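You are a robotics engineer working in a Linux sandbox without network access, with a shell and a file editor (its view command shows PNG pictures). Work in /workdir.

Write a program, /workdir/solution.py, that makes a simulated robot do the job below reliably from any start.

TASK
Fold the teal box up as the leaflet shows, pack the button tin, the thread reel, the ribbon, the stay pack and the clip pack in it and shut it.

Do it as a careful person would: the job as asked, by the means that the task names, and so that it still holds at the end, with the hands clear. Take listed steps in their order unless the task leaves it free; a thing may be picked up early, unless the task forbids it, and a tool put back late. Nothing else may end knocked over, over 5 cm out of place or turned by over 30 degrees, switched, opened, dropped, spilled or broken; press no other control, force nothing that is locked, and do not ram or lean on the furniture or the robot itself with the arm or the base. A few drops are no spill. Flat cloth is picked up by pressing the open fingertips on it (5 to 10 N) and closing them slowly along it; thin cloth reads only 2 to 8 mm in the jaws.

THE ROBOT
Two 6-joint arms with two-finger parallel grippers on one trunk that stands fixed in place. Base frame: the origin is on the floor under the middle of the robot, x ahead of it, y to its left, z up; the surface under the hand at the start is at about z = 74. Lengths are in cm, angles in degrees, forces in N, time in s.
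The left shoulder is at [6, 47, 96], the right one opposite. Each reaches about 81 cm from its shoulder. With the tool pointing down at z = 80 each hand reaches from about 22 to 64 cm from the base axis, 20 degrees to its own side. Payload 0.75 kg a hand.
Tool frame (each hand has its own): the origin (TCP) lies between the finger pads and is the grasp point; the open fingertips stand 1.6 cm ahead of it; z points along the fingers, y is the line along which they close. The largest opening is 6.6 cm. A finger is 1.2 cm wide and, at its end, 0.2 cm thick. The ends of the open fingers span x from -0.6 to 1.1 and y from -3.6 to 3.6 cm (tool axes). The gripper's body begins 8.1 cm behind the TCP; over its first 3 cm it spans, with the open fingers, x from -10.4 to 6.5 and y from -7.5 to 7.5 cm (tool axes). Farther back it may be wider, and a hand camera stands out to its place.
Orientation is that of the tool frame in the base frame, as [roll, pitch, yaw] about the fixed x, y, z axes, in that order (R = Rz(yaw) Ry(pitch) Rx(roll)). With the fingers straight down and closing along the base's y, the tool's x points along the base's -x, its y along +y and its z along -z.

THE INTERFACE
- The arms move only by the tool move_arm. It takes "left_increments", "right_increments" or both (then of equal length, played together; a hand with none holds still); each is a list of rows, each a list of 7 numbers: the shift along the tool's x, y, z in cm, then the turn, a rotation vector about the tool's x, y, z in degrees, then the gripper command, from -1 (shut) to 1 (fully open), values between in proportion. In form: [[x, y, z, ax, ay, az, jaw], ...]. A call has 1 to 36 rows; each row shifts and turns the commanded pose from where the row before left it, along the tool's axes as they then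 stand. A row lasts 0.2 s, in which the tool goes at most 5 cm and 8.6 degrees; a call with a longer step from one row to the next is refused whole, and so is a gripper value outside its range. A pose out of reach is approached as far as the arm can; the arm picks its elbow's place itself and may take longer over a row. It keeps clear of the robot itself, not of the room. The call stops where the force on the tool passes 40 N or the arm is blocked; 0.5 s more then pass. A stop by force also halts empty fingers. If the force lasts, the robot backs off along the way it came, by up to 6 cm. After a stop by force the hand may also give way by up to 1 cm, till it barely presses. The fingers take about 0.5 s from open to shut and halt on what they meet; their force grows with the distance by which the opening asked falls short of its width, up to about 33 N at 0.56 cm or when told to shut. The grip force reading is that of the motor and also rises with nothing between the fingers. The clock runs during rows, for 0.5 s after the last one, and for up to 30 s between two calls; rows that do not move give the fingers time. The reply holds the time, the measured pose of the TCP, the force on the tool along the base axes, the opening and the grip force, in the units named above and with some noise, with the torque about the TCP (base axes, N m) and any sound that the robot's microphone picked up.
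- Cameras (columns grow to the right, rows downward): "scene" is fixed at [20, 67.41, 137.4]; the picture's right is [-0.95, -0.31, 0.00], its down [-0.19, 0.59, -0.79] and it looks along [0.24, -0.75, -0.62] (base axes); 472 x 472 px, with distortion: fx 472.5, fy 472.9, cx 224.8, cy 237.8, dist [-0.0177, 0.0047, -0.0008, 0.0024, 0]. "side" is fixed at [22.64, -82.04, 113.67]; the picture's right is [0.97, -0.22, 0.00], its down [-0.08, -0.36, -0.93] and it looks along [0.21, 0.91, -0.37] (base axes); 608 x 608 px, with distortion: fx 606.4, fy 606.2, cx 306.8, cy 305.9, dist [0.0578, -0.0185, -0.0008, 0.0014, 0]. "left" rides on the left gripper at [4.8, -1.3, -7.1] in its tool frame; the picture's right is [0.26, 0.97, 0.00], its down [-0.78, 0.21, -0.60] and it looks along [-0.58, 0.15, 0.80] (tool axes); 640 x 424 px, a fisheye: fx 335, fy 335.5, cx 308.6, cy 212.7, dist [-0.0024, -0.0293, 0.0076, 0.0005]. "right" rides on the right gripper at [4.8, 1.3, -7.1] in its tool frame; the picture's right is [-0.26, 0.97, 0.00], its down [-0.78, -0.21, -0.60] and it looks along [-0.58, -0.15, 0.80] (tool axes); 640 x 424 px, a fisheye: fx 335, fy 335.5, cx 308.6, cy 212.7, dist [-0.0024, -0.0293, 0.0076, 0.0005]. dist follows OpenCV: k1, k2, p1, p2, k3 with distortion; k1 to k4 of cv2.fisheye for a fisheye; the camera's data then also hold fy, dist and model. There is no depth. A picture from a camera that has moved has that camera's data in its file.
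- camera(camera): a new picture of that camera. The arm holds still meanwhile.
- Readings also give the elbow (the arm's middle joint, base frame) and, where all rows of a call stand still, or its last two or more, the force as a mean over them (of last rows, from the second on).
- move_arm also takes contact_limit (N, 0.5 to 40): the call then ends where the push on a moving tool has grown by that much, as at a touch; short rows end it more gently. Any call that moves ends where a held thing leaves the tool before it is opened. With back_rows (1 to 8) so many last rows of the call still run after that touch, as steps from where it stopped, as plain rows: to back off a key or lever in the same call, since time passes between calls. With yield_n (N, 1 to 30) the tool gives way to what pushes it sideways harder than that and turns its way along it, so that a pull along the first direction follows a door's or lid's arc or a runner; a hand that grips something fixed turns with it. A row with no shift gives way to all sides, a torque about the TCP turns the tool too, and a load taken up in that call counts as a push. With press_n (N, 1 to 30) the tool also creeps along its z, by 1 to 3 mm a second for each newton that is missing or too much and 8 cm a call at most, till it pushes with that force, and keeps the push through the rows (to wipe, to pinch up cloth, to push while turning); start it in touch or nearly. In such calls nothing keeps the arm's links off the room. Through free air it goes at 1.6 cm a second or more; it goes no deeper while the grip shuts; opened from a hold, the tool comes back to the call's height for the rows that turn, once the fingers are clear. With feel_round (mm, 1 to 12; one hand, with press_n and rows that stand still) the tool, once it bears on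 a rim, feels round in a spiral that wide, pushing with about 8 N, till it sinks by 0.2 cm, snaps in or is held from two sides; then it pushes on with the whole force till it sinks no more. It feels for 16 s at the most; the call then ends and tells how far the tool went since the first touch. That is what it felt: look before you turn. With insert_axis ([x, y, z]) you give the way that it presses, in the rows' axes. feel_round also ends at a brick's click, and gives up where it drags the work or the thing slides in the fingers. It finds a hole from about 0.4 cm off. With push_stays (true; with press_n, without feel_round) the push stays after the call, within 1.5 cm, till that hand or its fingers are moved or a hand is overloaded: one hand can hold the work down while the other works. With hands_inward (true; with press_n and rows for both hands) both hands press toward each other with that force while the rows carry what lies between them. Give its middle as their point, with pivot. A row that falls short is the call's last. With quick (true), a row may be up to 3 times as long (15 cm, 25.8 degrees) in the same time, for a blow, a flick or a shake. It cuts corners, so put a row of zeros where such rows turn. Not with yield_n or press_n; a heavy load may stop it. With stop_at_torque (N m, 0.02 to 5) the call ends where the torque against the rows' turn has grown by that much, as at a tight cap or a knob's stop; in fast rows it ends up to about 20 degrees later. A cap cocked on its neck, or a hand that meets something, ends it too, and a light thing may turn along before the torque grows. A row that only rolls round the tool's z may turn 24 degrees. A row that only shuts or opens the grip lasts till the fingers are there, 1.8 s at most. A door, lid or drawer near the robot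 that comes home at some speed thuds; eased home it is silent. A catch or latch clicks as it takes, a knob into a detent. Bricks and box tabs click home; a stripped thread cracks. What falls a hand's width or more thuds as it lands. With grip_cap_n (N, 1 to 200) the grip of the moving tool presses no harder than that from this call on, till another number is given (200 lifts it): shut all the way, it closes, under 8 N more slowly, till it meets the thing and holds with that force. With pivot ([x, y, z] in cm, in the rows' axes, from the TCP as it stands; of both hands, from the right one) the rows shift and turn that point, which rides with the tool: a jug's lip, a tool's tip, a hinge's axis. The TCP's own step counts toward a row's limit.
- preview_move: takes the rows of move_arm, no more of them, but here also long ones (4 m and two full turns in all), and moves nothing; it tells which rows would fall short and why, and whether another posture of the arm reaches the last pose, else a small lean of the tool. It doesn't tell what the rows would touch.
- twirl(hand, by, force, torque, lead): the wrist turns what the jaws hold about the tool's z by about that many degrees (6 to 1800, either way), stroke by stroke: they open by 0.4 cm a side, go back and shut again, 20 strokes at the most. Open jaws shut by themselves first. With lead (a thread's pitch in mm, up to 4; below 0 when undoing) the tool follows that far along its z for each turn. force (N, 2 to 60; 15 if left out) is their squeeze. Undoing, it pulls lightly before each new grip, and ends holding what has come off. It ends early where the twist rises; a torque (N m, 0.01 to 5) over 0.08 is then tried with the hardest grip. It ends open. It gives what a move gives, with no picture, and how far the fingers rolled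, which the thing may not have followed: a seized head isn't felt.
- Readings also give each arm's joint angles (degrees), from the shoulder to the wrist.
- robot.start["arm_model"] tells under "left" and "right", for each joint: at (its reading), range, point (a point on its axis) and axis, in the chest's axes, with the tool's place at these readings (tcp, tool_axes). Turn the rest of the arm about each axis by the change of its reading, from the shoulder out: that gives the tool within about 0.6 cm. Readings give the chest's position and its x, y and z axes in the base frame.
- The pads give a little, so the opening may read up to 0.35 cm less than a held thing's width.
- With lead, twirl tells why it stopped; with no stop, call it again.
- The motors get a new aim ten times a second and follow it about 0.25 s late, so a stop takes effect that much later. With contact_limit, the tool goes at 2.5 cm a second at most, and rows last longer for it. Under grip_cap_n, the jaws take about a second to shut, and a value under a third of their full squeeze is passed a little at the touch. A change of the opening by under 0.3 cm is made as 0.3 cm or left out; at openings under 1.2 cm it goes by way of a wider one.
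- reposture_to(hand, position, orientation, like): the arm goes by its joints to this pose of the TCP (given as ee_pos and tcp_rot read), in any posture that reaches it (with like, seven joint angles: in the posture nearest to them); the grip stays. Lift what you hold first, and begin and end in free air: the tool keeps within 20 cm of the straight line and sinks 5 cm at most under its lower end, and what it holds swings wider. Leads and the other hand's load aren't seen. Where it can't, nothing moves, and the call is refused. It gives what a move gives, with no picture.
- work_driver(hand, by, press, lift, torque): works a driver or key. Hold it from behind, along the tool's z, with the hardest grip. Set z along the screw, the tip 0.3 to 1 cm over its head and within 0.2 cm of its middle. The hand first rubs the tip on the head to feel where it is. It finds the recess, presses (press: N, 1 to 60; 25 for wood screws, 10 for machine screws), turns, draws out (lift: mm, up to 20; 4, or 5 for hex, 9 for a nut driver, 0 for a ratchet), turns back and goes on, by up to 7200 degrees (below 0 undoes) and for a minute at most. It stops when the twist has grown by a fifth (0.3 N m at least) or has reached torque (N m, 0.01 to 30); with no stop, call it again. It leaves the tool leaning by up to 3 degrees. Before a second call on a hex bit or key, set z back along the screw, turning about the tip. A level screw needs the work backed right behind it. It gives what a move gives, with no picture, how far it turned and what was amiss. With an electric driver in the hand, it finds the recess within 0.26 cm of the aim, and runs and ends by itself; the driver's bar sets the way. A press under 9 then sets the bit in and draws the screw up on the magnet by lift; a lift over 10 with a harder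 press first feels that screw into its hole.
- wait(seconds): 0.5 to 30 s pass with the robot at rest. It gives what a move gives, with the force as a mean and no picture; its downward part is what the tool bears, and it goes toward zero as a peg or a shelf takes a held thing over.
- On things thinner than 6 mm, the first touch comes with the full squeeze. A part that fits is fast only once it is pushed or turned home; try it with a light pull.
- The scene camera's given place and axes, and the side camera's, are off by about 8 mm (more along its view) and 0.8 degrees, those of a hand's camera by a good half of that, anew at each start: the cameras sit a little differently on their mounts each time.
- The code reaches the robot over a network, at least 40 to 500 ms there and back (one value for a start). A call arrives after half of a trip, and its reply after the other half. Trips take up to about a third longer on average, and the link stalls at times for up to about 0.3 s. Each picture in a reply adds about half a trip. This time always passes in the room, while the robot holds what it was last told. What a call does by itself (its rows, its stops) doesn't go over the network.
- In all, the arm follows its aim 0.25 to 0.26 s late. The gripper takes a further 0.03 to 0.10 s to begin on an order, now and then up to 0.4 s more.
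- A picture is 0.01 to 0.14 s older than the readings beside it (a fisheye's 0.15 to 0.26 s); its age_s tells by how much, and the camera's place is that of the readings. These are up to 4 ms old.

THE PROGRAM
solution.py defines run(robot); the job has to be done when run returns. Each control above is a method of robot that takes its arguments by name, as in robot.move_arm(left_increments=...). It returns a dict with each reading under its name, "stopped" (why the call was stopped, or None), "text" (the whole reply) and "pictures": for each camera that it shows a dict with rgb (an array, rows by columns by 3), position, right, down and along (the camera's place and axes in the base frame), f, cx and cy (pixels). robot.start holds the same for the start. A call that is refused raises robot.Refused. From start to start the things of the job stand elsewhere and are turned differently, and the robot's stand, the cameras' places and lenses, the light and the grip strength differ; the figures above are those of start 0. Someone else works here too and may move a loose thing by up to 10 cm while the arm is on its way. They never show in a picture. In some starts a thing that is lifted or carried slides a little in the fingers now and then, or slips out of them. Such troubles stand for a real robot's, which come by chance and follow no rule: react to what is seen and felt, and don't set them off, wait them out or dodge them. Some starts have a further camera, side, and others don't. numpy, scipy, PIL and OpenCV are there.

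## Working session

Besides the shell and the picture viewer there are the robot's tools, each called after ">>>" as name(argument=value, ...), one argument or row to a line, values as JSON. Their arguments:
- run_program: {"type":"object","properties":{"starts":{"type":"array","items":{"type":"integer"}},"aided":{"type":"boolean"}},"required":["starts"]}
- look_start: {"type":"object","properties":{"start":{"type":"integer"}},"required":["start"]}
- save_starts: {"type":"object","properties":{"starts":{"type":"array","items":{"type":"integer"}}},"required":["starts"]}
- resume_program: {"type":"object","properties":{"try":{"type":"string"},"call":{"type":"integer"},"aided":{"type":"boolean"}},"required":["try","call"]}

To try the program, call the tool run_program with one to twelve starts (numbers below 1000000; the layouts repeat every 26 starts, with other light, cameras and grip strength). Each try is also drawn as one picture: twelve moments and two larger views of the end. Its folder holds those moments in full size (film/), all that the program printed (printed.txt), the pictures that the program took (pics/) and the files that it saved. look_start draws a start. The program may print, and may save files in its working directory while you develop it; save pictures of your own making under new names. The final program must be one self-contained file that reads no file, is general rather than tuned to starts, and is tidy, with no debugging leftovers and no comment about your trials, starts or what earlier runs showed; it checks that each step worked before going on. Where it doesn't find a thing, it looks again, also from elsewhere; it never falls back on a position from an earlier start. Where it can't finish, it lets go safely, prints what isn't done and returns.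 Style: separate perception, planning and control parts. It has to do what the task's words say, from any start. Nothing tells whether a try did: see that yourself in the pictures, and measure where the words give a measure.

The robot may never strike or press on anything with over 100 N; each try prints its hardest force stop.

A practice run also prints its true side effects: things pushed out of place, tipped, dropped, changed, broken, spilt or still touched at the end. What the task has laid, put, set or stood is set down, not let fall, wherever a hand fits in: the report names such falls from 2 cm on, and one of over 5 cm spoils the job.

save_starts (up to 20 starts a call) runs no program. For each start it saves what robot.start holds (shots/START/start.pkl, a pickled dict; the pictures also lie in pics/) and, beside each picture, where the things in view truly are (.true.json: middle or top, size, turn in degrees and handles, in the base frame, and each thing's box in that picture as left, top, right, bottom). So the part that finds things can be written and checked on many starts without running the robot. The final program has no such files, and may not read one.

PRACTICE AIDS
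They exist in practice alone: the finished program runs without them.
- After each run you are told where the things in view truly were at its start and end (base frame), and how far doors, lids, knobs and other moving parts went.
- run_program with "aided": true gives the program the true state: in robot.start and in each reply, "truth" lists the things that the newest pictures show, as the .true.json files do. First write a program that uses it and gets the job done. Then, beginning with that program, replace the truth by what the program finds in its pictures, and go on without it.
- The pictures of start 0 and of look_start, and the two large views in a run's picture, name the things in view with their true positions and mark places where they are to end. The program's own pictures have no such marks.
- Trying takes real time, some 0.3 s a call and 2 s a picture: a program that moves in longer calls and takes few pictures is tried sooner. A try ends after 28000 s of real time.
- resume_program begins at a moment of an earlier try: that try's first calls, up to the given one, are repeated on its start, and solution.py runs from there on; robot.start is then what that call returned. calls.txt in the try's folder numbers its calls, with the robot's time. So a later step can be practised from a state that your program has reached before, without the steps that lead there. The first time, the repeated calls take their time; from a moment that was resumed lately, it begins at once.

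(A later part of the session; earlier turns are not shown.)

```bash
cd /workdir && cat src/p2_see.py src/p3_items.py; ls runs | tail -12
```

```text
# ---------------------------------------------------------------- perception: pictures

class View:
    """One picture with its camera's model; T is the camera's pose."""

    def __init__(self, picture):
        self.rgb = np.asarray(picture["rgb"]).astype(np.float32)
        axes = np.array([picture["right"], picture["down"], picture["along"]], float).T
        self.T = pose(Rotation.from_matrix(axes).as_matrix(), picture["position"])
        self.focal = np.array([picture["f"], picture.get("fy", picture["f"])], float)
        self.centre = np.array([picture["cx"], picture["cy"]], float)
        self.dist = np.array(picture.get("dist", np.zeros(5)), float)
        self.fisheye = picture.get("model") == "fisheye"
        red, green, _ = cv2.split(cv2.GaussianBlur(self.rgb, (0, 0), 0.7))
        self.excess = green - red
        self.teal = self.excess / (green + red + 12)
        self.light = (green + red) / 2
        self.clear = np.ones(red.shape, np.float32)

    def project(self, points, T=None):
        x, y, z = np.moveaxis(apply(inv(self.T if T is None else T), points), -1, 0)
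        k = self.dist
        if self.fisheye:
            r = np.hypot(x, y) + 1e-9
            t = np.minimum(np.arctan2(r, z), 1.5)
            s = t * np.polyval([*k[3::-1], 1], t * t) / r
            u, v = x * s, y * s
        else:
            z = np.maximum(z, 1e-3)
            x, y = np.clip(x / z, -1.5, 1.5), np.clip(y / z, -1.5, 1.5)
            r2 = x * x + y * y
            s = 1 + r2 * (k[0] + r2 * (k[1] + r2 * k[4]))
            u = x * s + 2 * k[2] * x * y + k[3] * (r2 + 2 * x * x)
            v = y * s + k[2] * (r2 + 2 * y * y) + 2 * k[3] * x * y
        return np.stack([u, v], -1) * self.focal + self.centre

    def mask_fingers(self, tool, width):
        """Leave out what the camera's own fingers and the lens's rim hide."""
        for sign in (1, -1):
            hull = [(x, sign * (width / 2 + y), TIP - d) for d in np.linspace(0, 7.5, 16)
                    for x in (TIP_EDGE[0] - 0.345 * d, TIP_EDGE[2] + 0.207 * d) for y in (0.092 * d, 0.21 + 0.47 * d)]
            px = self.project(apply(tool, hull))
            cv2.fillConvexPoly(self.clear, cv2.convexHull(px.round().astype(np.int32)), 0)
        rows, columns = np.indices(self.clear.shape)
        self.clear[np.hypot(columns - self.centre[0], rows - self.centre[1]) > 0.97 * self.focal[0]] = 0
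        self.clear = cv2.erode(self.clear, np.ones((7, 7), np.uint8))


def sample(image, px):
    return map_coordinates(image, [px[..., 1], px[..., 0]], order=1, cval=0.0)


def peak(values, steps, index):
    """For each row, the middle of the crest about the given index."""
    near = np.clip(index[:, None] + np.arange(-3, 4), 0, len(steps) - 1)
    crest = np.take_along_axis(values, near, 1)
    crest = np.maximum(crest - 0.6 * crest.max(1, keepdims=True), 0) + 1e-6
    return dot(crest, steps[near]) / crest.sum(1)


def fit_mount(view, nominal, width):
    """The hand camera's pose in the tool frame, from the outline of the fingers in its picture."""
    lines = []
    for sign in (1, -1):
        low, high = (np.array([x, sign * width / 2, TIP]) for x in TIP_EDGE[::2])
        for start, along, spots, out in (
                (high + [0, sign * 0.21, 0], [0.207, sign * 0.415, -1], np.arange(0.3, 3.0, 0.15), [1, sign, 0.5]),
                (low, high - low, np.arange(0.15, 0.86, 0.07), [0, -sign, 1]),
                (low, [-0.345, sign * 0.092, -1], np.arange(0.3, 4.0, 0.2), [-1, -sign, 0])):
            lines += [(start + np.multiply(along, t), along, out) for t in spots]
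    points, along, out = np.array(lines, float).transpose(1, 0, 2)

    def mount(x):
        return nominal @ pose(rot(x[3:]), x[:3])

    x = np.zeros(6)
    for reach in (40, 25, 12, 6, 3):
        px = view.project(points, mount(x))
        normal = unit(view.project(points + 0.01 * along, mount(x)) - px)[:, ::-1] * [-1, 1]
        normal *= np.sign(dot(normal, view.project(points + 0.01 * out, mount(x)) - px))[:, None]
        steps = np.arange(-reach - 3, reach + 3.01, 0.5)
        green = sample(view.rgb[..., 1], px[:, None] + steps[:, None] * normal[:, None])
        dark = (green[:, :-12] < 0.7 * green[:, 12:]) & (green[:, :-12] < 85) & (green[:, :-12] > 0)
        rise = (green[:, 8:-4] + green[:, 7:-5] - green[:, 5:-7] - green[:, 4:-8]) * dark
        found = rise.max(1) > 25
        target = px + peak(rise, steps[6:-6], rise.argmax(1))[:, None] * normal
        fit = least_squares(lambda x: np.r_[dot(view.project(points, mount(x)) - target, normal)[found],
                                            x / [0.4, 0.4, 0.6, 0.3, 0.3, 0.3]],
                            x, loss="soft_l1", f_scale=reach / 5)
        x = fit.x
    return mount(x), np.sum(np.abs(fit.fun[:-6]) < 1) / len(points)


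# ---------------------------------------------------------------- perception: the box

class Blank:
    """The flat blank as a raster of panel numbers, points along its edges and points on its faces."""
    CELL, ORIGIN = 0.05, np.array([-16.0, -19.0])

    def __init__(self):
        self.raster = np.full((1010, 640), -1, np.int16)
        outlines = [(i, np.array(PANELS[n][3], float)) for i, n in enumerate(NAMES)]
        for i, outline in outlines:
            cv2.fillPoly(self.raster, [((outline - self.ORIGIN) / self.CELL).round().astype(np.int32)], i)
        edges = []
        for i, outline in outlines + [(0, np.array(slot)) for slot in SLOTS]:
            for a, b in zip(outline, np.roll(outline, -1, 0)):
                along, length = unit(b - a), np.linalg.norm(b - a)
                edges += [(i, *(a + along * t), CARD, along[1], -along[0], 0)
                          for t in np.arange(0.3, length - 0.2, 0.35)]
        edges = np.array(edges)
        self.owner, self.points, self.normals = edges[:, 0].astype(int), edges[:, 1:4], edges[:, 4:]
        beyond = self.panel_at(self.points + 0.09 * self.normals)
        self.creased = (beyond >= 0) & (beyond != self.owner)
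        spots = grid(np.arange(-13.5, 14, 1.8), np.arange(-16.2, 30, 1.8), [CARD])
        self.spots = spots[self.panel_at(spots) >= 0]
        self.spot_owner = self.panel_at(self.spots)

    def panel_at(self, points):
        cells = np.clip((points[..., :2] - self.ORIGIN) / self.CELL + 0.5, 0, [639, 1009]).astype(int)
        return self.raster[cells[..., 1], cells[..., 0]]

    def cover(self, frames, eye, points, owner=-1):
        """Where each sight line first meets a panel other than its owner, as a share of the way to its point."""
        start, rays = (eye - frames[:, None, :3, 3]) @ frames[:, :3, :3], (points - eye) @ frames[:, :3, :3]
        share = (CARD - start[..., 2]) / (rays[..., 2] + 1e-9)
        panel = np.arange(len(frames))[:, None]
        hit = (share > 0) & (owner != panel) & (self.panel_at(start + share[..., None] * rays) == panel)
        return np.where(hit, share, np.inf).min(0)


BLANK = Blank()


def placed(frames, owner, points, shift=1):
    return np.einsum("nij,nj->ni", frames[owner, :3, :3], points) + shift * frames[owner, :3, 3]


class Outline:
    """The points of the box's edges at which a view should show a step from teal to something else."""

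    def __init__(self, view, box, names=NAMES):
        frames, eye = box.frames(), view.T[:3, 3]
        edge = placed(frames, BLANK.owner, BLANK.points)
        pick = np.isin(BLANK.owner, [NAMES.index(n) for n in names]) & (sample(view.clear, view.project(edge)) > 0.9)
        owner, creased, edge = BLANK.owner[pick], BLANK.creased[pick], edge[pick]
        out, sight, face = placed(frames, owner, BLANK.normals[pick], 0), unit(eye - edge), frames[owner, :3, 2]
        face *= np.sign(dot(face, sight))[:, None]
        along = np.cross(face, out)
        across = unit(np.cross(along, sight))
        across *= np.sign(dot(across, out))[:, None]
        near = edge + CARD * np.where(creased[:, None], across, face)
        far = edge - CARD * face
        behind = BLANK.cover(frames, eye, near + 0.2 * across, owner)
        against_room = np.isinf(behind) & np.isinf(BLANK.cover(frames, eye, edge + 0.08 * across, owner))
        cut_shows = ~creased & (dot(out, sight) > 0.4) & (behind > 1)
        face_shows = (dot(face, sight) > 0.15) & (BLANK.cover(frames, eye, edge + CARD * face - 0.25 * out, owner) > 1)
        at_near = face_shows & (against_room | cut_shows)
        at_far = cut_shows & (dot(out, sight) > 0.7) & np.isfinite(BLANK.cover(frames, eye, far + 0.2 * across, owner))
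        self.view, self.owner = view, np.r_[owner[at_near], owner[at_far]]
        self.points, along = np.r_[near[at_near], far[at_far]], np.r_[along[at_near], along[at_far]]
        across = np.r_[across[at_near], -across[at_far]]
        self.px = view.project(self.points)
        normal = unit(view.project(self.points + 0.01 * along) - self.px)[:, ::-1] * [-1, 1]
        gain = dot(view.project(self.points + 0.01 * across) - self.px, normal) / 0.01
        self.normal = normal * np.sign(gain)[:, None]
        self.pull = across * np.abs(gain)[:, None]     # pixels outward for a shift of the point

    def profile(self, image, steps):
        return sample(image, self.px[:, None] + steps[:, None] * self.normal[:, None])

    def evidence(self, reach):
        """From 0 to 1, how clearly teal ends at each whole pixel within reach across the edge."""
        steps = np.arange(-reach - 2, reach + 3)
        teal, clear = self.profile(self.view.teal, steps), self.profile(self.view.clear, steps)
        inside, outside = teal[:, :-4], np.minimum(teal[:, 4:], teal[:, 3:-1])
        return np.clip((inside - outside - 0.08) / 0.12, 0, 1) * (inside > 0.18) * clear[:, :-4] * clear[:, 4:]

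    def unhidden(self):
        """Points that no dark thing, such as an arm, stands in front of."""
        inside = self.px - 3 * self.normal
        return (sample(self.view.teal, inside) > 0.15) | (sample(self.view.light, inside) > 85)

    def offsets(self, reach):
        """How far outward the nearest such step lies in the picture; NaN where there is none."""
        steps = np.arange(-reach, reach + 0.1, 0.5)
        fall = self.profile(self.view.excess, steps - 0.75) - self.profile(self.view.excess, steps + 0.75)
        valid = maximum_filter1d(self.evidence(reach), 3, axis=1)[:, np.arange(len(steps)) // 2]
        crests = (fall >= maximum_filter1d(fall, 9, axis=1)) & (valid > 0.5) & (fall > 3)
        crests[:, [0, -1]] = False
        nearest = np.where(crests, np.abs(steps), np.inf).argmin(1)
        return np.where(crests.any(1), peak(fall, steps, nearest), np.nan)


def search_widely(views, box, reach, turn):
    """Move the box to where it covers most teal and least of anything else."""
    spots = placed(box.frames(), BLANK.spot_owner, BLANK.spots)
    maps = [v.clear * np.where(v.teal > 0.2, 1.0, -1.0 * (v.light > 85)) for v in views]
    for step, reach, turn in ((1.5, reach, turn), (0.4, 1.6, 5)):
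        shifts = grid(*[np.arange(-reach, reach + 0.01, step)] * 2, [0])
        turns = [about(box.T[:3, 3], [0, 0, a]) for a in np.arange(-turn, turn + 0.01, 3.2 * step)]
        scores = np.array([sum(sample(m, v.project(apply(T, spots) + shifts[:, None])).sum(1)
                               for v, m in zip(views, maps)) for T in turns])
        best_turn, best_shift = np.unravel_index((scores - 0.1 * np.linalg.norm(shifts, axis=1)).argmax(), scores.shape)
        move = shifted(turns[best_turn], shifts[best_shift])
        box.T, spots = move @ box.T, apply(move, spots)


def likely_places(view, box, names, reach):
    """Poses near the box's at which many edges of the named panels meet edges in the picture."""
    outline = Outline(view, box, names)
    if len(outline.points) < 10:
        return [box.T]
    middle = outline.points.mean(0)
    span = np.linspace(-reach, reach, 21)
    moves = grid(span, span, 2.5 * span)
    gains = np.c_[outline.pull[:, :2], np.radians(np.cross(outline.points - middle, outline.pull)[:, 2])]
    votes = maximum_filter1d(outline.evidence(80), 7, axis=1)
    cells = np.clip(moves @ gains.T + 80.5, 0, 160).astype(int)
    scores = votes[np.arange(len(votes)), cells].sum(1) - 1.5 * np.linalg.norm(moves / [1, 1, 2.5], axis=1)
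    places, best = [], scores.max()
    while len(places) < 5 and scores.max() >= 0.7 * best - 3:
        x, y, yaw = move = moves[scores.argmax()]
        places.append(shifted(about(middle, [0, 0, yaw]), (x, y, 0)) @ box.T)
        scores[np.linalg.norm((moves - move) / [1, 1, 2.5], axis=1) < 0.7] = -np.inf
    return places


def likeliest_fold(view, box, choices):
    """Of several sets of angles, the one at which the edges that they move fit the picture best."""
    names = {n for name in choices[0] for n in carried(name)}
    closeness = 1 - 0.06 * np.abs(np.arange(-5, 6))

    def score(choice):
        outline = Outline(view, Box(box.T, {**box.angles, **choice}), names)
        return (((outline.evidence(5) * closeness).max(1) - 0.35 * outline.unhidden()).sum()
                - 0.02 * sum(abs(angle - box.angles[name]) for name, angle in choice.items()))

    return max(choices, key=score)


def refine(view, box, place_doubt, angle_doubt, reaches=(10, 7, 5, 3, 3)):
    """Fit the box's pose and the doubted angles to the edges; gives the outline and its offsets."""
    names = list(angle_doubt)
    doubt = np.r_[place_doubt, list(angle_doubt.values())] + 1e-6
    total = np.zeros(len(doubt))
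    for reach in reaches:
        outline = Outline(view, box)
        offsets = outline.offsets(reach)
        offsets, points, pull, owner = (a[np.isfinite(offsets)]
                                        for a in (offsets, outline.points, outline.pull, outline.owner))
        columns, frames = [pull, np.radians(np.cross(points - box.T[:3, 3], pull))], box.frames()
        for name in names:
            T, (point, axis) = frames[NAMES.index(name)], crease_of(name)
            moved = np.isin(owner, [NAMES.index(n) for n in carried(name)])
            columns.append(np.radians(np.cross(points - apply(T, point), pull) @ (T[:3, :3] @ axis)) * moved)
        J, step = np.column_stack(columns), np.zeros(len(doubt))
        for _ in range(6):
            weighted = J.T / (1 + ((offsets - J @ step) / (0.3 * reach)) ** 2) / 6
            step = np.linalg.solve(weighted @ J + np.diag(doubt ** -2), weighted @ offsets - total / doubt ** 2)
        total += step
        box.T = shifted(about(box.T[:3, 3], step[3:6]), step[:3]) @ box.T
        for name, change in zip(names, step[6:]):
            box.angles[name] += change
    outline = Outline(view, box)
    return outline, outline.offsets(3)


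def track(view, box, doubts, reach):
    """A new estimate of the box, with the edge points found and missed; each doubt lists sets of angles."""
    unsure = {name for choices in doubts for name in choices[0]}
    moving = {n for name in unsure for n in carried(name)}
    start, estimates = Box(raised(box.T, TABLE - box.T[2, 3]), box.angles), []
    for T in likely_places(view, start, [n for n in NAMES if n not in moving], reach):
        seen = Box(T, box.angles)
        for choices in doubts:
            seen.angles.update(likeliest_fold(view, seen, choices))
        slack = {name: 5.0 if name in unsure else 1.5 * (abs(angle) > 1) for name, angle in seen.angles.items()}
        outline, offsets = refine(view, seen, (0.6, 0.6, 0.2, 0.35, 0.35, 1.5), slack)
        found = np.abs(offsets) < 2
        middle = outline.points[found].mean(0) if found.any() else T[:3, 3]
        level = planar(0, 0, 0, bearing(seen.T[:2, 0]))
        seen.T = shifted(level, middle - apply(level @ inv(seen.T), middle))
        estimates.append((seen, found.sum(), np.sum(outline.unhidden() & ~found)))
    return max(estimates, key=lambda e: e[1] - 0.5 * e[2] - 3 * np.linalg.norm(e[0].T - box.T))


def calibrate(sightings, box):
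    """The joints' offsets of each arm and the blank's pose, from hand pictures of the flat blank."""
    matches = []
    for arm, q, view in sightings:
        seen = Box(box.T)
        search_widely([view], seen, 4.5, 9.6)
        outline, offset = refine(view, seen, (2, 2, 1, 3, 3, 4), {}, (30, 20, 12, 8, 5, 3, 3))
        good = np.abs(offset) < 1.5
        matches.append((arm, q, view, apply(inv(seen.T), outline.points[good]),
                        (outline.px + offset[:, None] * outline.normal)[good], outline.normal[good]))
    start = np.r_[box.T[:2, 3], TABLE, bearing(box.T[:2, 0]), np.zeros(12)]
    doubt = np.r_[5, 5, 0.15, 10, [0.9, 0.5, 0.5, 2.5, 0.6, 1.8] * 2]
    part = {"left": slice(4, 10), "right": slice(10, 16)}

    def misses(x):
        return [dot(view.project(apply(planar(*x[:4]), points), arm.kin.forward(q + x[part[arm.hand]]) @ arm.mount)
                    - target, normal) for arm, q, view, points, target, normal in matches]

    x = least_squares(lambda x: np.r_[np.concatenate(misses(x)) / 8, (x - start) / doubt], start, loss="soft_l1").x
    return Box(planar(*x[:4])), {hand: x[part[hand]] for hand in HANDS}, [np.sum(np.abs(m) < 2.5) for m in misses(x)]


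# ---------------------------------------------------------------- perception: the trims

class TrimSearch:
    """Finds a trim in a view by the colour of its top and the steps in colour along its rims."""

    def __init__(self, view, trim):
        self.view, self.trim = view, trim
        red, green, blue = cv2.split(np.log(cv2.GaussianBlur(view.rgb, (0, 0), 1) + 4))
        tint = np.array([(red + green + blue) / 3, red - green, green - blue])
        plain = (view.clear > 0) & (np.abs(tint[1:]).max(0) < 0.2) & (view.light > 50)
        self.tint = tint - np.median(tint[:, plain], axis=1)[:, None, None]
        self.likeness = np.prod([np.clip(np.minimum(layer - low, high - layer) / 0.1 + 0.5, 0, 1)
                                 for layer, (low, high) in zip(self.tint, trim.tint)], axis=0)

    def pixels(self, places, points):
        """Where points of the trim show, for each of its places (x, y, z, yaw)."""
        c, s = cos(places[:, 3:]), sin(places[:, 3:])
        x, y, z = points.T
        return self.view.project(np.stack([c * x - s * y, s * x + c * y, z + 0 * c], -1) + places[:, None, :3])

    def steps(self, places, points, out, margin):
        """From 0 to 1, how much the colour changes across each point of a rim, and whether it shows."""
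        inside, outside = (self.pixels(places, points + k * margin * out) for k in (-1, 1))
        change = np.linalg.norm([sample(layer, inside) - sample(layer, outside) for layer in self.tint], axis=0)
        return change / (change + 0.15), sample(self.view.clear, outside) * sample(self.view.clear, inside)

    def scores(self, places, margin):
        points, out = self.trim.rim()
        top, shows = self.steps(places, points, out, margin)
        foot, foot_shows = self.steps(places, points * [1, 1, 0], out, margin)
        eye = self.view.T[:2, 3] - places[:, :2]
        facing = cos(bearing(eye.T)[:, None] - places[:, 3:] - bearing(out.T))
        foot_shows *= (facing - 0.2) * np.hypot(*eye.T)[:, None] > self.trim.length / 2
        colour = sample(self.likeness, self.pixels(places, points - 0.4 * out))
        count = np.maximum(shows.sum(1), 18)
        return (dot(top, shows) + dot(foot, foot_shows)) / (count + foot_shows.sum(1)) * dot(colour, shows) / count

    def find(self, middle, reach):
        """The trim's pose within reach of a point on what it stands on, and from 0 to 1 how well it fits."""
        places = grid(*[np.arange(-reach, reach, 0.4)] * 2, [0], [0]) + [*middle, 0]
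        inner = self.trim.rim()[0][::4] * [0.5, 0.5, 1]
        places = places[sample(self.likeness * self.view.clear, self.pixels(places, inner)).mean(1) > 0.4]
        if not len(places):
            return None, 0
        turns = np.array([0] if self.trim.round else [-2, -1, 0, 1, 2])
        places = np.concatenate([places + [0, 0, 0, yaw] for yaw in range(0, 1 if self.trim.round else 180, 15)])
        best = places[self.scores(places, 0.35).argmax()]
        for step, margin in ((0.16, 0.2), (0.08, 0.1), (0.04, 0.07)):
            sight = best[:3] + self.trim.height * UP - self.view.T[:3, 3]
            moves = step * grid(*[np.arange(-2, 3)] * 2, 2.5 * np.arange(-2, 3), 25 * turns)
            places = best + moves + np.outer(moves[:, 2], [*sight[:2] / sight[2], 0, 0])
            best = places[(self.scores(places, margin) - 0.015 * (places[:, 2] - middle[2]) ** 2).argmax()]
        return planar(*best), self.scores(best[None], 0.2)[0]


def find_trims(view, middle, reach):
    """The poses of the trims that a view shows; of two in one place, the better fit counts."""
    fits = {name: TrimSearch(view, trim).find(middle, reach) for name, trim in TRIMS.items()}
    found = {}
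    for name, (T, score) in sorted(fits.items(), key=lambda fit: -fit[1][1]):
        if score > 0.54 and all(np.linalg.norm((T - other)[:2, 3]) > 2.3 for other in found.values()):
            found[name] = T
    return found
059_start22
059_start3
059_start7
060_start22
061_start0
062_start0
063_start10
063_start12
063_start20
063_start22
063_start3
063_start5
```

```bash
cd /workdir && sed -n '/== 8/,$p' runs/063_start3*/dev.txt | head -50; cat calls.py | head -40; cat sub.py
```

```text
== 8 roll in the inner wall and lock it c201 t429
  c206 t437 #285 133/1 @37.4 3.8 -17 err 0.31 -0.24 0.04 -1.3   
Setback: the inner wall doesn't lie against the front wall
  c218 t460 #300 367/25 @38.1 4.8 -18 err 0.11 -0.16 0.05 -1.2 FW59 WT58 IW86 | FW50 WT38 IW61
  c223 t472 #307 79/1 @38.4 4.8 -18 err 0.36 -0.17 -0.01 -1.2 FW49 WT40 IW61 | WT38 IW61
Setback: the inner wall doesn't lie against the front wall
  c235 t499 #322 373/21 @36.9 5.6 -17 err 0.05 -0.11 0.00 -0.3 FW33 WT55 IW82 | FW50 WT29 IW61
  c240 t512 #329 77/3 @37.6 5.9 -17 err 0.74 0.17 -0.12 -0.3 FW43 WT39 IW60 | WT29 IW61
Setback: the inner wall doesn't lie against the front wall
  c252 t539 #344 392/26 @36.5 6.6 -17 err 0.10 -0.14 0.06 -0.3 FW35 WT51 IW76 | FW50 WT28 IW61
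  c257 t552 #351 82/1 @37.1 6.8 -17 err 0.72 0.12 -0.08 -0.3 FW43 WT39 IW58 | WT28 IW61
Setback: the inner wall doesn't lie against the front wall
  c269 t580 #366 396/26 @36.0 7.4 -17 err 0.13 -0.16 0.08 -0.3 FW35 WT51 IW76 | FW50 WT28 IW61
  c274 t593 #373 83/1 @36.3 7.5 -17 err 0.38 -0.10 0.03 -0.5 FW47 WT37 IW55 | WT28 IW61
Setback: the inner wall doesn't lie against the front wall
Traceback (most recent call last):
  File "solution.py", line 1744, in run
    job.attempt(*steps[i][1:])
    ~~~~~~~~~~~^^^^^^^^^^^^^^^
  File "solution.py", line 1246, in attempt
    raise Unfinished("five attempts came to nothing")
<run_path>.Unfinished: five attempts came to nothing

ile "solution.py", line 1744, in run
    job.attempt(*steps[i][1:])
    ~~~~~~~~~~~^^^^^^^^^^^^^^^
  File "solution.py", line 1246, in attempt
    raise Unfinished("five attempts came to nothing")
<run_path>.Unfinished: five attempts came to nothing
 35.6 7.4 -17.0 FW73 WT9 IW102 BW-1 L2 LFE87 LBE85 RFE87 RBE85
real 981 s
#!/usr/bin/env python3
exec(open('/workdir/dv.py').read())
run,a,b=sys.argv[1],int(sys.argv[2]),int(sys.argv[3]); hands=[h for h in HANDS if len(sys.argv)<5 or h[0] in sys.argv[4]]
for e in getlog(run):
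    if e[0]=='call' and a<=e[1]<=b and e[2]!='camera':
        s='c%d t%.0f %s'%(e[1],e[3]['t'],e[2][:4])
        for h in hands:
            k=Kinematics(h); g,q=e[5][h]; T=k.forward(q); G=k.forward(g); p=apply(T,(.36,0,TIP)); d=p-apply(G,(.36,0,TIP))
            s+=' %s %.1f %.1f %.2f d %.2f %.2f %.2f F %.0f %.0f %.0f w%.2f g%.0f'%(h[0].upper(),*p[:2],p[2]-74,*d,*e[3][h+'_ft_force'],e[3][h+'_width'],e[3][h+'_gripper_force'])
        print(s,'|',e[4] if len(sys.argv)<6 else ' '.join(x for x in e[4].split() if x[0] in '-0123456789' or x.rstrip('-0123456789') in sys.argv[5].split(',')),(e[3].get('stopped') or '')[:60])
def sub(f,a,b,n=1):
    f={'see':'p2_see','items':'p3_items','plan':'p4_plan','ctl':'p5_ctl','job':'p6_job','model':'p1_model','head':'p0_head'}.get(f,f); f='/workdir/src/%s.py'%f
    s=open(f).read(); assert a in s,(f,a); assert n==0 or s.count(a)==1,('many',a); open(f,'w').write(s.replace(a,b))
def between(f,a,b,new):
    f={'see':'p2_see','items':'p3_items','plan':'p4_plan','ctl':'p5_ctl','job':'p6_job','model':'p1_model','head':'p0_head'}.get(f,f); f='/workdir/src/%s.py'%f
    s=open(f).read(); i=s.index(a); j=s.index(b,i) if b else len(s); open(f,'w').write(s[:i]+new+s[j:])
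```

```bash
cd /workdir && for s in 22 12; do echo "--- $s"; sed -n '/== 9/,/== 13/p' runs/063_start$s/dev.txt | cut -c1-150; done; for s in 10 12; do echo "--- $s"; sed -n '/== 18/,$p' runs/063_start$s/dev.txt | cut -c1-150 | head -24; done
```

```text
--- 22
== 9 fold in the lid's flap c198 t472
  c202 t479 #279 116/1 @37.7 2.6 -16 err 0.34 -0.10 0.02 0.4   
  c208 t496 #287 102/0 @39.3 2.6 -0 err 0.12 -0.15 0.21 -0.2 FL-0 | FL0
Setback: stopped in row 24 (left hand): the force on the tool passed its limit at 48 N (the readings are from after the stop); the commanded pose is n
  c218 t516 #300 293/4 @39.6 1.7 0 err 0.13 -0.12 -0.01 0.5 FL21 | FL23
  c220 t520 #304 98/1 @39.6 1.7 0 err 0.12 -0.14 0.18 0.4 FL20 | FL23
  c227 t538 #313 95/0 @39.8 1.6 1 err 0.26 -0.18 0.11 0.5 FL59 | FL59
== 10 fold in the lid's right wing c227 t538
  c229 t542 #317 169/3 @39.7 1.7 0 err 0.21 -0.13 0.11 0.4 RW1 | RW0
  c235 t558 #325 141/4 @39.0 1.6 2 err 0.12 -0.24 0.07 0.0 RW14 | RW19
  c241 t575 #333 141/5 @38.5 1.7 3 err 0.11 -0.13 0.11 -0.5 RW48 | RW48
  c248 t596 #342 155/5 @38.2 1.7 2 err 0.10 -0.13 0.08 -0.7 RW87 | RW86
  c254 t615 #350 115/2 @37.9 1.7 2 err 0.15 -0.21 -0.01 0.4 RW94 | RW95
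== 11 fold in the lid's left wing c254 t615
  c256 t618 #354 209/2 @37.9 1.9 2 err 0.21 -0.04 0.01 0.4 LW10 | LW0
Setback: stopped in row 23 (left hand): the force on the tool passed its limit at 48 N (the readings are from after the stop); the commanded pose is n
  c266 t637 #367 238/7 @37.9 1.7 2 err 0.12 -0.23 -0.04 -0.2 LW46 | LW47
  c268 t641 #371 213/1 @38.0 1.8 2 err 0.21 -0.08 0.10 0.0 LW46 | LW47
  c275 t662 #380 203/0 @38.2 1.8 2 err 0.16 -0.02 0.08 -0.2 LW86 | LW88
  c281 t681 #388 182/13 @38.1 1.8 2 err 0.12 -0.03 0.06 -0.2 LW80 | LW94
  c287 t700 #396 202/1 @38.3 1.6 2 err 0.12 -0.03 0.10 0.1 LW99 | LW99
== 12 raise the back wall c287 t700
  c290 t706 #401 100/1 @38.4 1.6 2 err 0.18 -0.05 0.04 0.3   
  c295 t718 #408 160/3 @38.4 1.5 2 err 0.16 -0.07 0.04 0.4 BW-0 L1 | 
  c302 t736 #417 275/2 @38.5 1.4 2 err 0.25 -0.35 -0.01 -0.1 BW4 L26 | 
  c304 t740 #421 267/2 @38.4 1.4 2 err 0.22 -0.30 0.02 -0.1 BW5 L26 | 
  c311 t760 #430 205/7 @37.5 3.0 3 err 0.01 -0.16 0.14 -0.3 BW4 L25 | 
  c313 t765 #434 265/2 @37.6 3.0 3 err 0.10 -0.21 -0.03 -0.2 BW10 L17 | 
  c320 t786 #443 205/4 @37.5 2.5 5 err -0.12 -0.20 -0.05 -0.4 BW7 L20 | 
  c322 t791 #447 268/3 @37.8 2.4 5 err 0.19 -0.28 -0.04 0.0 BW9 L19 | 
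Setback: the back wall doesn't stay up
  c334 t820 #462 7/63 @37.8 2.4 5 err 0.79 -1.19 0.00 -14.9 BW48 L3 | L20
  c334 t820 #463 284/7 @37.1 3.6 19 err 0.10 -0.02 -0.19 -0.6 BW8 L14 | L20
  c336 t825 #467 95/2 @37.3 3.6 20 err 0.32 0.02 0.01 -0.1 BW5 L21 | L20
  c341 t840 #474 97/1 @39.9 2.7 1 err 0.35 -0.06 -0.03 -0.1   
  c346 t852 #481 266/3 @39.8 2.6 1 err 0.26 -0.31 -0.06 -0.2 BW7 L21 | 
  c353 t872 #490 235/6 @39.6 2.6 1 err 0.11 -0.27 0.09 -0.2 BW38 L25 | 
== 13 pack the button tin c354 t878
--- 12
== 9 fold in the lid's flap c221 t507
  c225 t514 #312 112/1 @37.2 2.7 -19 err 0.26 0.62 -0.08 -0.8   
  c231 t530 #320 92/0 @39.4 2.7 -0 err -0.07 0.63 -0.03 -0.5 FL-1 | FL0
Setback: stopped in row 23 (left hand): the force on the tool passed its limit at 50 N (the readings are from after the stop); the commanded pose is n
  c241 t551 #333 256/6 @39.5 2.0 -0 err -0.09 0.50 -0.04 -0.5 FL11 | FL13
  c243 t555 #337 88/1 @39.5 2.1 -1 err -0.10 0.58 -0.01 -0.5 FL15 | FL13
Setback: stopped in row 25 (left hand): the force on the tool passed its limit at 48 N (the readings are from after the stop); the commanded pose is n
  c253 t575 #350 255/6 @39.8 1.4 -0 err 0.07 0.39 -0.08 -0.3 FL44 | FL45
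  c255 t579 #354 89/0 @39.7 1.6 -1 err -0.01 0.60 -0.03 -0.6 FL45 | FL45
  c261 t594 #362 84/0 @39.6 1.5 -1 err -0.17 0.67 0.02 -0.7 FL55 | FL54
== 10 fold in the lid's right wing c261 t594
  c263 t598 #366 164/2 @39.8 1.6 -0 err -0.03 0.78 -0.00 -0.5 RW-0 | RW0
  c269 t614 #374 160/4 @39.6 1.6 -0 err -0.04 0.79 0.04 -0.3 RW8 | RW13
  c275 t631 #382 126/4 @38.6 1.4 3 err 0.05 0.55 -0.07 -0.1 RW18 | RW28
  c282 t653 #391 161/4 @38.5 1.6 3 err 0.00 0.69 0.00 -0.3 RW87 | RW87
  c288 t672 #399 137/1 @38.2 1.7 3 err 0.02 0.59 -0.02 0.3 RW93 | RW94
== 11 fold in the lid's left wing c288 t672
  c290 t674 #403 208/1 @38.2 1.5 3 err 0.05 0.40 0.01 0.2 LW0 | LW0
Setback: stopped in row 22 (left hand): the force on the tool passed its limit at 51 N (the readings are from after the stop); the commanded pose is n
  c300 t694 #416 222/9 @38.6 1.4 2 err -0.06 0.50 -0.01 -0.8 LW21 | LW23
  c302 t697 #420 210/0 @38.8 1.4 3 err 0.11 0.46 0.07 -0.5 LW23 | LW23
  c309 t718 #429 217/20 @38.9 1.2 3 err 0.05 0.37 0.08 -0.4 LW96 | LW88
== 12 raise the back wall c309 t718
  c312 t724 #434 92/1 @39.2 1.3 3 err 0.33 0.48 -0.00 -0.4   
  c317 t735 #441 130/1 @38.9 1.4 2 err -0.01 0.59 -0.08 -0.7 BW0 L-0 | 
  c324 t754 #450 181/5 @39.0 1.4 3 err 0.11 0.61 -0.06 -0.1 BW15 L15 | 
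  c331 t775 #459 264/6 @39.3 1.3 2 err 0.40 0.60 -0.09 0.4 BW42 L17 | 
== 13 pack the button tin c332 t780
--- 10
== 18 shut the lid c391 t879
  c393 t884 #543 90/0 @40.6 0.8 1 err 0.22 -0.07 -0.03 0.3   
  c398 t895 #550 249/4 @40.8 1.0 1 err 0.40 0.06 0.06 0.4 BW46 L12 | 
  c408 t921 #562 86/2 @40.8 0.7 2 err 0.28 -0.06 0.02 0.5 BW92 L60 | BW90 L61
  c419 t950 #575 84/2 @40.5 0.4 1 err 0.29 0.05 -0.12 -0.3 BW86 L78 | L92
Setback: the lid doesn't stay shut
  c424 t958 #583 117/18 @40.6 0.0 0 err 0.44 -0.38 -0.08 -0.7 BW84 L92 | L92
  c426 t967 #587 81/1 @40.6 0.5 1 err 0.39 0.06 -0.21 -0.4   
  c431 t979 #594 107/1 @40.6 0.4 1 err 0.37 -0.06 -0.09 -0.4 BW87 L92 | L92
  c441 t1004 #606 80/1 @41.7 0.8 2 err 0.28 -0.08 0.02 -0.0 BW90 L70 | BW87 L95
  c452 t1032 #619 75/1 @41.4 2.2 2 err 0.32 0.00 -0.18 0.4 BW86 L88 | L95
Setback: the lid doesn't stay shut
  c457 t1039 #627 122/7 @41.6 1.9 3 err 0.45 -0.28 0.04 0.7 BW89 L89 | 
  c459 t1049 #631 80/1 @41.3 2.1 3 err 0.23 -0.08 -0.01 0.8   
  c464 t1061 #638 115/1 @41.5 2.2 2 err 0.38 -0.05 -0.08 0.4 BW88 L92 | L95
  c474 t1086 #650 76/2 @41.3 2.2 2 err 0.21 -0.00 0.03 0.2 BW89 L65 | BW87 L95
  c485 t1115 #663 83/2 @41.2 1.4 3 err 0.26 -0.03 -0.06 0.3 BW88 L73 | L95
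Setback: the lid doesn't stay shut
  c490 t1122 #671 111/12 @41.3 1.1 3 err 0.35 -0.34 -0.01 0.1 BW85 L92 | 
  c492 t1131 #675 81/1 @41.2 1.4 3 err 0.27 0.02 -0.18 0.4   
  c497 t1143 #682 90/2 @41.2 1.4 3 err 0.31 0.04 -0.12 0.3 BW88 L90 | L95
  c507 t1167 #694 71/0 @42.0 3.2 5 err 0.28 -0.03 0.02 -0.3 BW90 L62 | BW87 L95
  c518 t1196 #707 80/1 @41.5 4.5 5 err 0.25 -0.02 -0.14 0.1 BW87 L93 | L95
== end t1196 41.2 4.5 5.0 FW89 WT82 IW97 L95 FL84 LFE90 RS90 RFE90 RW94
--- 12
== 18 shut the lid c441 t978
  c443 t983 #619 96/0 @39.1 1.3 2 err 0.23 0.48 -0.05 -0.2   
  c448 t994 #626 241/4 @39.2 1.4 2 err 0.29 0.64 -0.10 0.4 BW42 L16 | 
  c458 t1021 #638 93/2 @39.3 1.3 2 err 0.28 0.47 -0.02 0.3 BW92 L59 | BW90 L60
  c469 t1049 #651 86/3 @38.8 1.0 1 err 0.20 0.51 0.03 -0.6 BW90 L65 | L92
Setback: the lid doesn't stay shut
Traceback (most recent call last):
  File "solution.py", line 1744, in run
    job.attempt(*steps[i][1:])
    ~~~~~~~~~~~^^^^^^^^^^^^^^^
  File "solution.py", line 1238, in attempt
    self.regroup()
    ~~~~~~~~~~~~^^
  File "solution.py", line 1714, in regroup
    raise RuntimeError('too many setbacks')
RuntimeError: too many setbacks

t(*steps[i][1:])
    ~~~~~~~~~~~^^^^^^^^^^^^^^^
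  File "solution.py", line 1238, in attempt
    self.regroup()
    ~~~~~~~~~~~~^^
  File "solution.py", line 1714, in regroup
    raise RuntimeError('too many setbacks')
```

```bash
cd /workdir && for s in 3 22 5; do echo "--- $s"; sed -n '/== 1 /,/== 3/p' runs/063_start$s/dev.txt | cut -c1-150; done
```

```text
--- 3
== 1 fold up the left side c20 t28
  c22 t31 #31 257/53 @42.4 2.4 30 err 0.05 -0.37 -0.05 -1.0   
  c27 t45 #38 258/40 @41.2 16.3 3 err 0.11 0.05 -0.22 -1.5   
  c30 t50 #43 191/10 @41.4 15.8 4 err 0.30 -0.43 -0.04 -1.3 LS-1 LFE1 LBE-0 | LS0 LFE0 LBE0
Setback: stopped in row 18 (left hand): the force on the tool passed its limit at 50 N (the readings are from after the stop); the commanded pose is n
  c40 t67 #56 299/44 @41.7 15.9 4 err 0.15 -0.19 0.03 -1.2 LS19 LFE-0 LBE0 | LS18 LFE0 LBE0
  c42 t70 #60 189/12 @41.8 15.6 4 err 0.28 -0.47 0.03 -1.0 LS27 LFE-2 LBE0 | LS18 LFE0 LBE0
  c48 t85 #68 194/4 @41.8 15.6 4 err 0.26 -0.37 0.12 -0.9 LS46 LFE-1 LBE0 | LS42 LFE0 LBE0
  c55 t104 #77 205/5 @42.7 15.3 4 err 0.20 -0.35 0.04 -0.7 LS72 LFE-0 LBE0 | LS70 LFE0 LBE0
  c61 t121 #85 173/1 @43.2 15.0 4 err 0.28 -0.37 -0.03 -0.5 LS84 LFE-4 LBE-5 | LS83 LFE-9 LBE-9
== 2 fold up the right side c61 t121
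  c63 t124 #89 168/2 @43.2 15.3 4 err 0.30 -0.14 -0.07 -0.8 RS-1 RFE0 RBE1 | RS0 RFE0 RBE0
  c69 t138 #97 167/3 @42.8 15.3 4 err 0.28 -0.17 0.01 -1.6 RS6 RFE1 RBE1 | RS8 RFE0 RBE0
  c75 t152 #105 155/3 @41.5 15.4 5 err 0.17 -0.13 -0.01 -1.5 RS22 RFE-1 RBE-0 | RS21 RFE0 RBE0
  c81 t167 #113 155/8 @41.4 15.4 5 err 0.26 -0.09 0.03 -1.6 RS44 RFE-1 RBE-0 | RS43 RFE0 RBE0
  c88 t186 #122 141/1 @40.4 15.5 6 err 0.24 -0.20 0.01 -1.3 RS75 RFE-2 RBE-2 | RS76 RFE-1 RBE-1
  c94 t204 #130 135/6 @40.3 15.7 6 err 0.21 -0.15 0.06 -1.4 RS85 RFE-6 RBE-5 | RS84 RFE-5 RBE-5
== 3 fold in the right back ear c94 t204
--- 22
== 1 fold up the left side c20 t32
  c22 t35 #31 263/26 @49.7 2.0 -8 err 0.20 -0.24 0.07 0.3   
  c27 t49 #38 273/27 @42.7 16.5 -3 err 0.23 -0.21 0.09 0.4   
  c30 t55 #43 191/15 @42.7 16.5 -2 err 0.18 -0.22 0.08 0.6 LS-1 LFE0 LBE-0 | LS0 LFE0 LBE0
  c36 t70 #51 191/14 @43.2 16.4 -2 err 0.11 -0.23 0.06 -0.2 LS23 LFE-2 LBE0 | LS18 LFE0 LBE0
  c42 t86 #59 191/12 @43.2 16.4 -2 err 0.14 -0.17 0.03 -0.4 LS38 LFE-0 LBE0 | LS37 LFE0 LBE0
  c49 t106 #68 200/12 @43.9 16.2 -2 err 0.10 -0.23 0.12 -0.2 LS77 LFE-2 LBE-4 | LS76 LFE-1 LBE-1
  c55 t125 #76 169/18 @44.3 16.0 -2 err 0.25 -0.17 0.07 -0.2 LS86 LFE-23 LBE-23 | LS86 LFE-15 LBE-15
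== 2 fold up the right side c55 t125
  c57 t129 #80 219/45 @44.2 16.1 -3 err 0.20 -0.11 0.08 -0.7   
  c62 t139 #87 220/46 @41.9 17.3 -2 err 0.17 -0.10 0.07 0.2   
  c65 t144 #92 175/2 @41.9 17.0 -2 err 0.17 -0.43 0.04 0.5 RS1 RFE0 RBE1 | RS0 RFE0 RBE0
  c71 t160 #100 160/4 @40.6 17.3 -1 err 0.12 -0.32 0.10 0.2 RS11 RFE2 RBE1 | RS16 RFE0 RBE0
  c77 t176 #108 160/4 @39.9 17.3 -0 err 0.16 -0.32 0.07 -0.1 RS33 RFE0 RBE0 | RS32 RFE0 RBE0
  c84 t198 #117 148/1 @39.2 17.4 -0 err 0.20 -0.37 0.04 -0.1 RS75 RFE-1 RBE-1 | RS75 RFE-0 RBE-0
  c90 t217 #125 144/7 @39.0 17.4 -0 err 0.18 -0.36 0.02 -0.0 RS85 RFE-6 RBE-6 | RS85 RFE-6 RBE-6
== 3 fold in the right back ear c90 t217
--- 5
== 1 fold up the left side c20 t27
  c22 t30 #31 199/31 @40.9 0.1 -24 err 1.09 -0.39 -0.02 -0.6   
  c27 t44 #38 272/29 @42.2 16.6 -5 err 1.31 -0.26 0.00 -0.0   
  c30 t50 #43 193/14 @42.2 16.5 -5 err 1.26 -0.41 0.04 0.1 LS-1 LFE0 LBE-0 | LS0 LFE0 LBE0
Setback: stopped in row 18 (left hand): the force on the tool passed its limit at 47 N (the readings are from after the stop); the commanded pose is n
  c40 t67 #56 316/45 @42.4 16.5 -5 err 1.10 -0.25 0.18 0.2 LS14 LFE-0 LBE-0 | LS13 LFE0 LBE0
  c42 t70 #60 190/17 @42.5 16.4 -5 err 1.21 -0.35 0.06 0.1 LS7 LFE2 LBE0 | LS13 LFE0 LBE0
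  c48 t84 #68 193/27 @43.5 16.3 -5 err 1.25 -0.43 0.03 -0.7 LS28 LFE-0 LBE0 | LS28 LFE0 LBE0
  c54 t98 #76 204/20 @44.0 16.0 -5 err 1.29 -0.37 0.04 -0.6 LS55 LFE-1 LBE-4 | LS56 LFE0 LBE0
  c61 t117 #85 202/14 @44.2 15.9 -5 err 1.25 -0.45 0.03 -0.6 LS76 LFE-1 LBE-8 | LS76 LFE-0 LBE-0
  c67 t135 #93 178/11 @44.4 15.7 -4 err 1.31 -0.42 0.05 -0.4 LS87 LFE-22 LBE-28 | LS87 LFE-19 LBE-19
== 2 fold up the right side c67 t135
  c69 t138 #97 220/39 @44.4 15.8 -5 err 1.31 -0.32 0.03 -1.0   
  c74 t147 #104 221/42 @41.8 17.3 -3 err 1.21 -0.19 0.03 -0.4   
  c77 t152 #109 172/2 @41.9 16.9 -3 err 1.26 -0.58 -0.02 -0.2 RS1 RFE0 RBE2 | RS0 RFE0 RBE0
  c83 t167 #117 164/5 @41.5 16.9 -3 err 1.20 -0.57 0.07 -0.7 RS10 RFE1 RBE1 | RS12 RFE0 RBE0
  c89 t181 #125 153/4 @40.1 17.1 -2 err 1.24 -0.50 0.07 -0.7 RS30 RFE-2 RBE-2 | RS25 RFE0 RBE0
  c96 t202 #134 150/1 @40.0 17.0 -1 err 1.23 -0.58 0.04 -0.4 RS76 RFE-1 RBE-2 | RS76 RFE-1 RBE-1
  c102 t221 #142 144/4 @40.2 17.0 -1 err 1.20 -0.59 0.01 -0.4 RS85 RFE-7 RBE-7 | RS85 RFE-8 RBE-8
== 3 fold in the right back ear c102 t221
```

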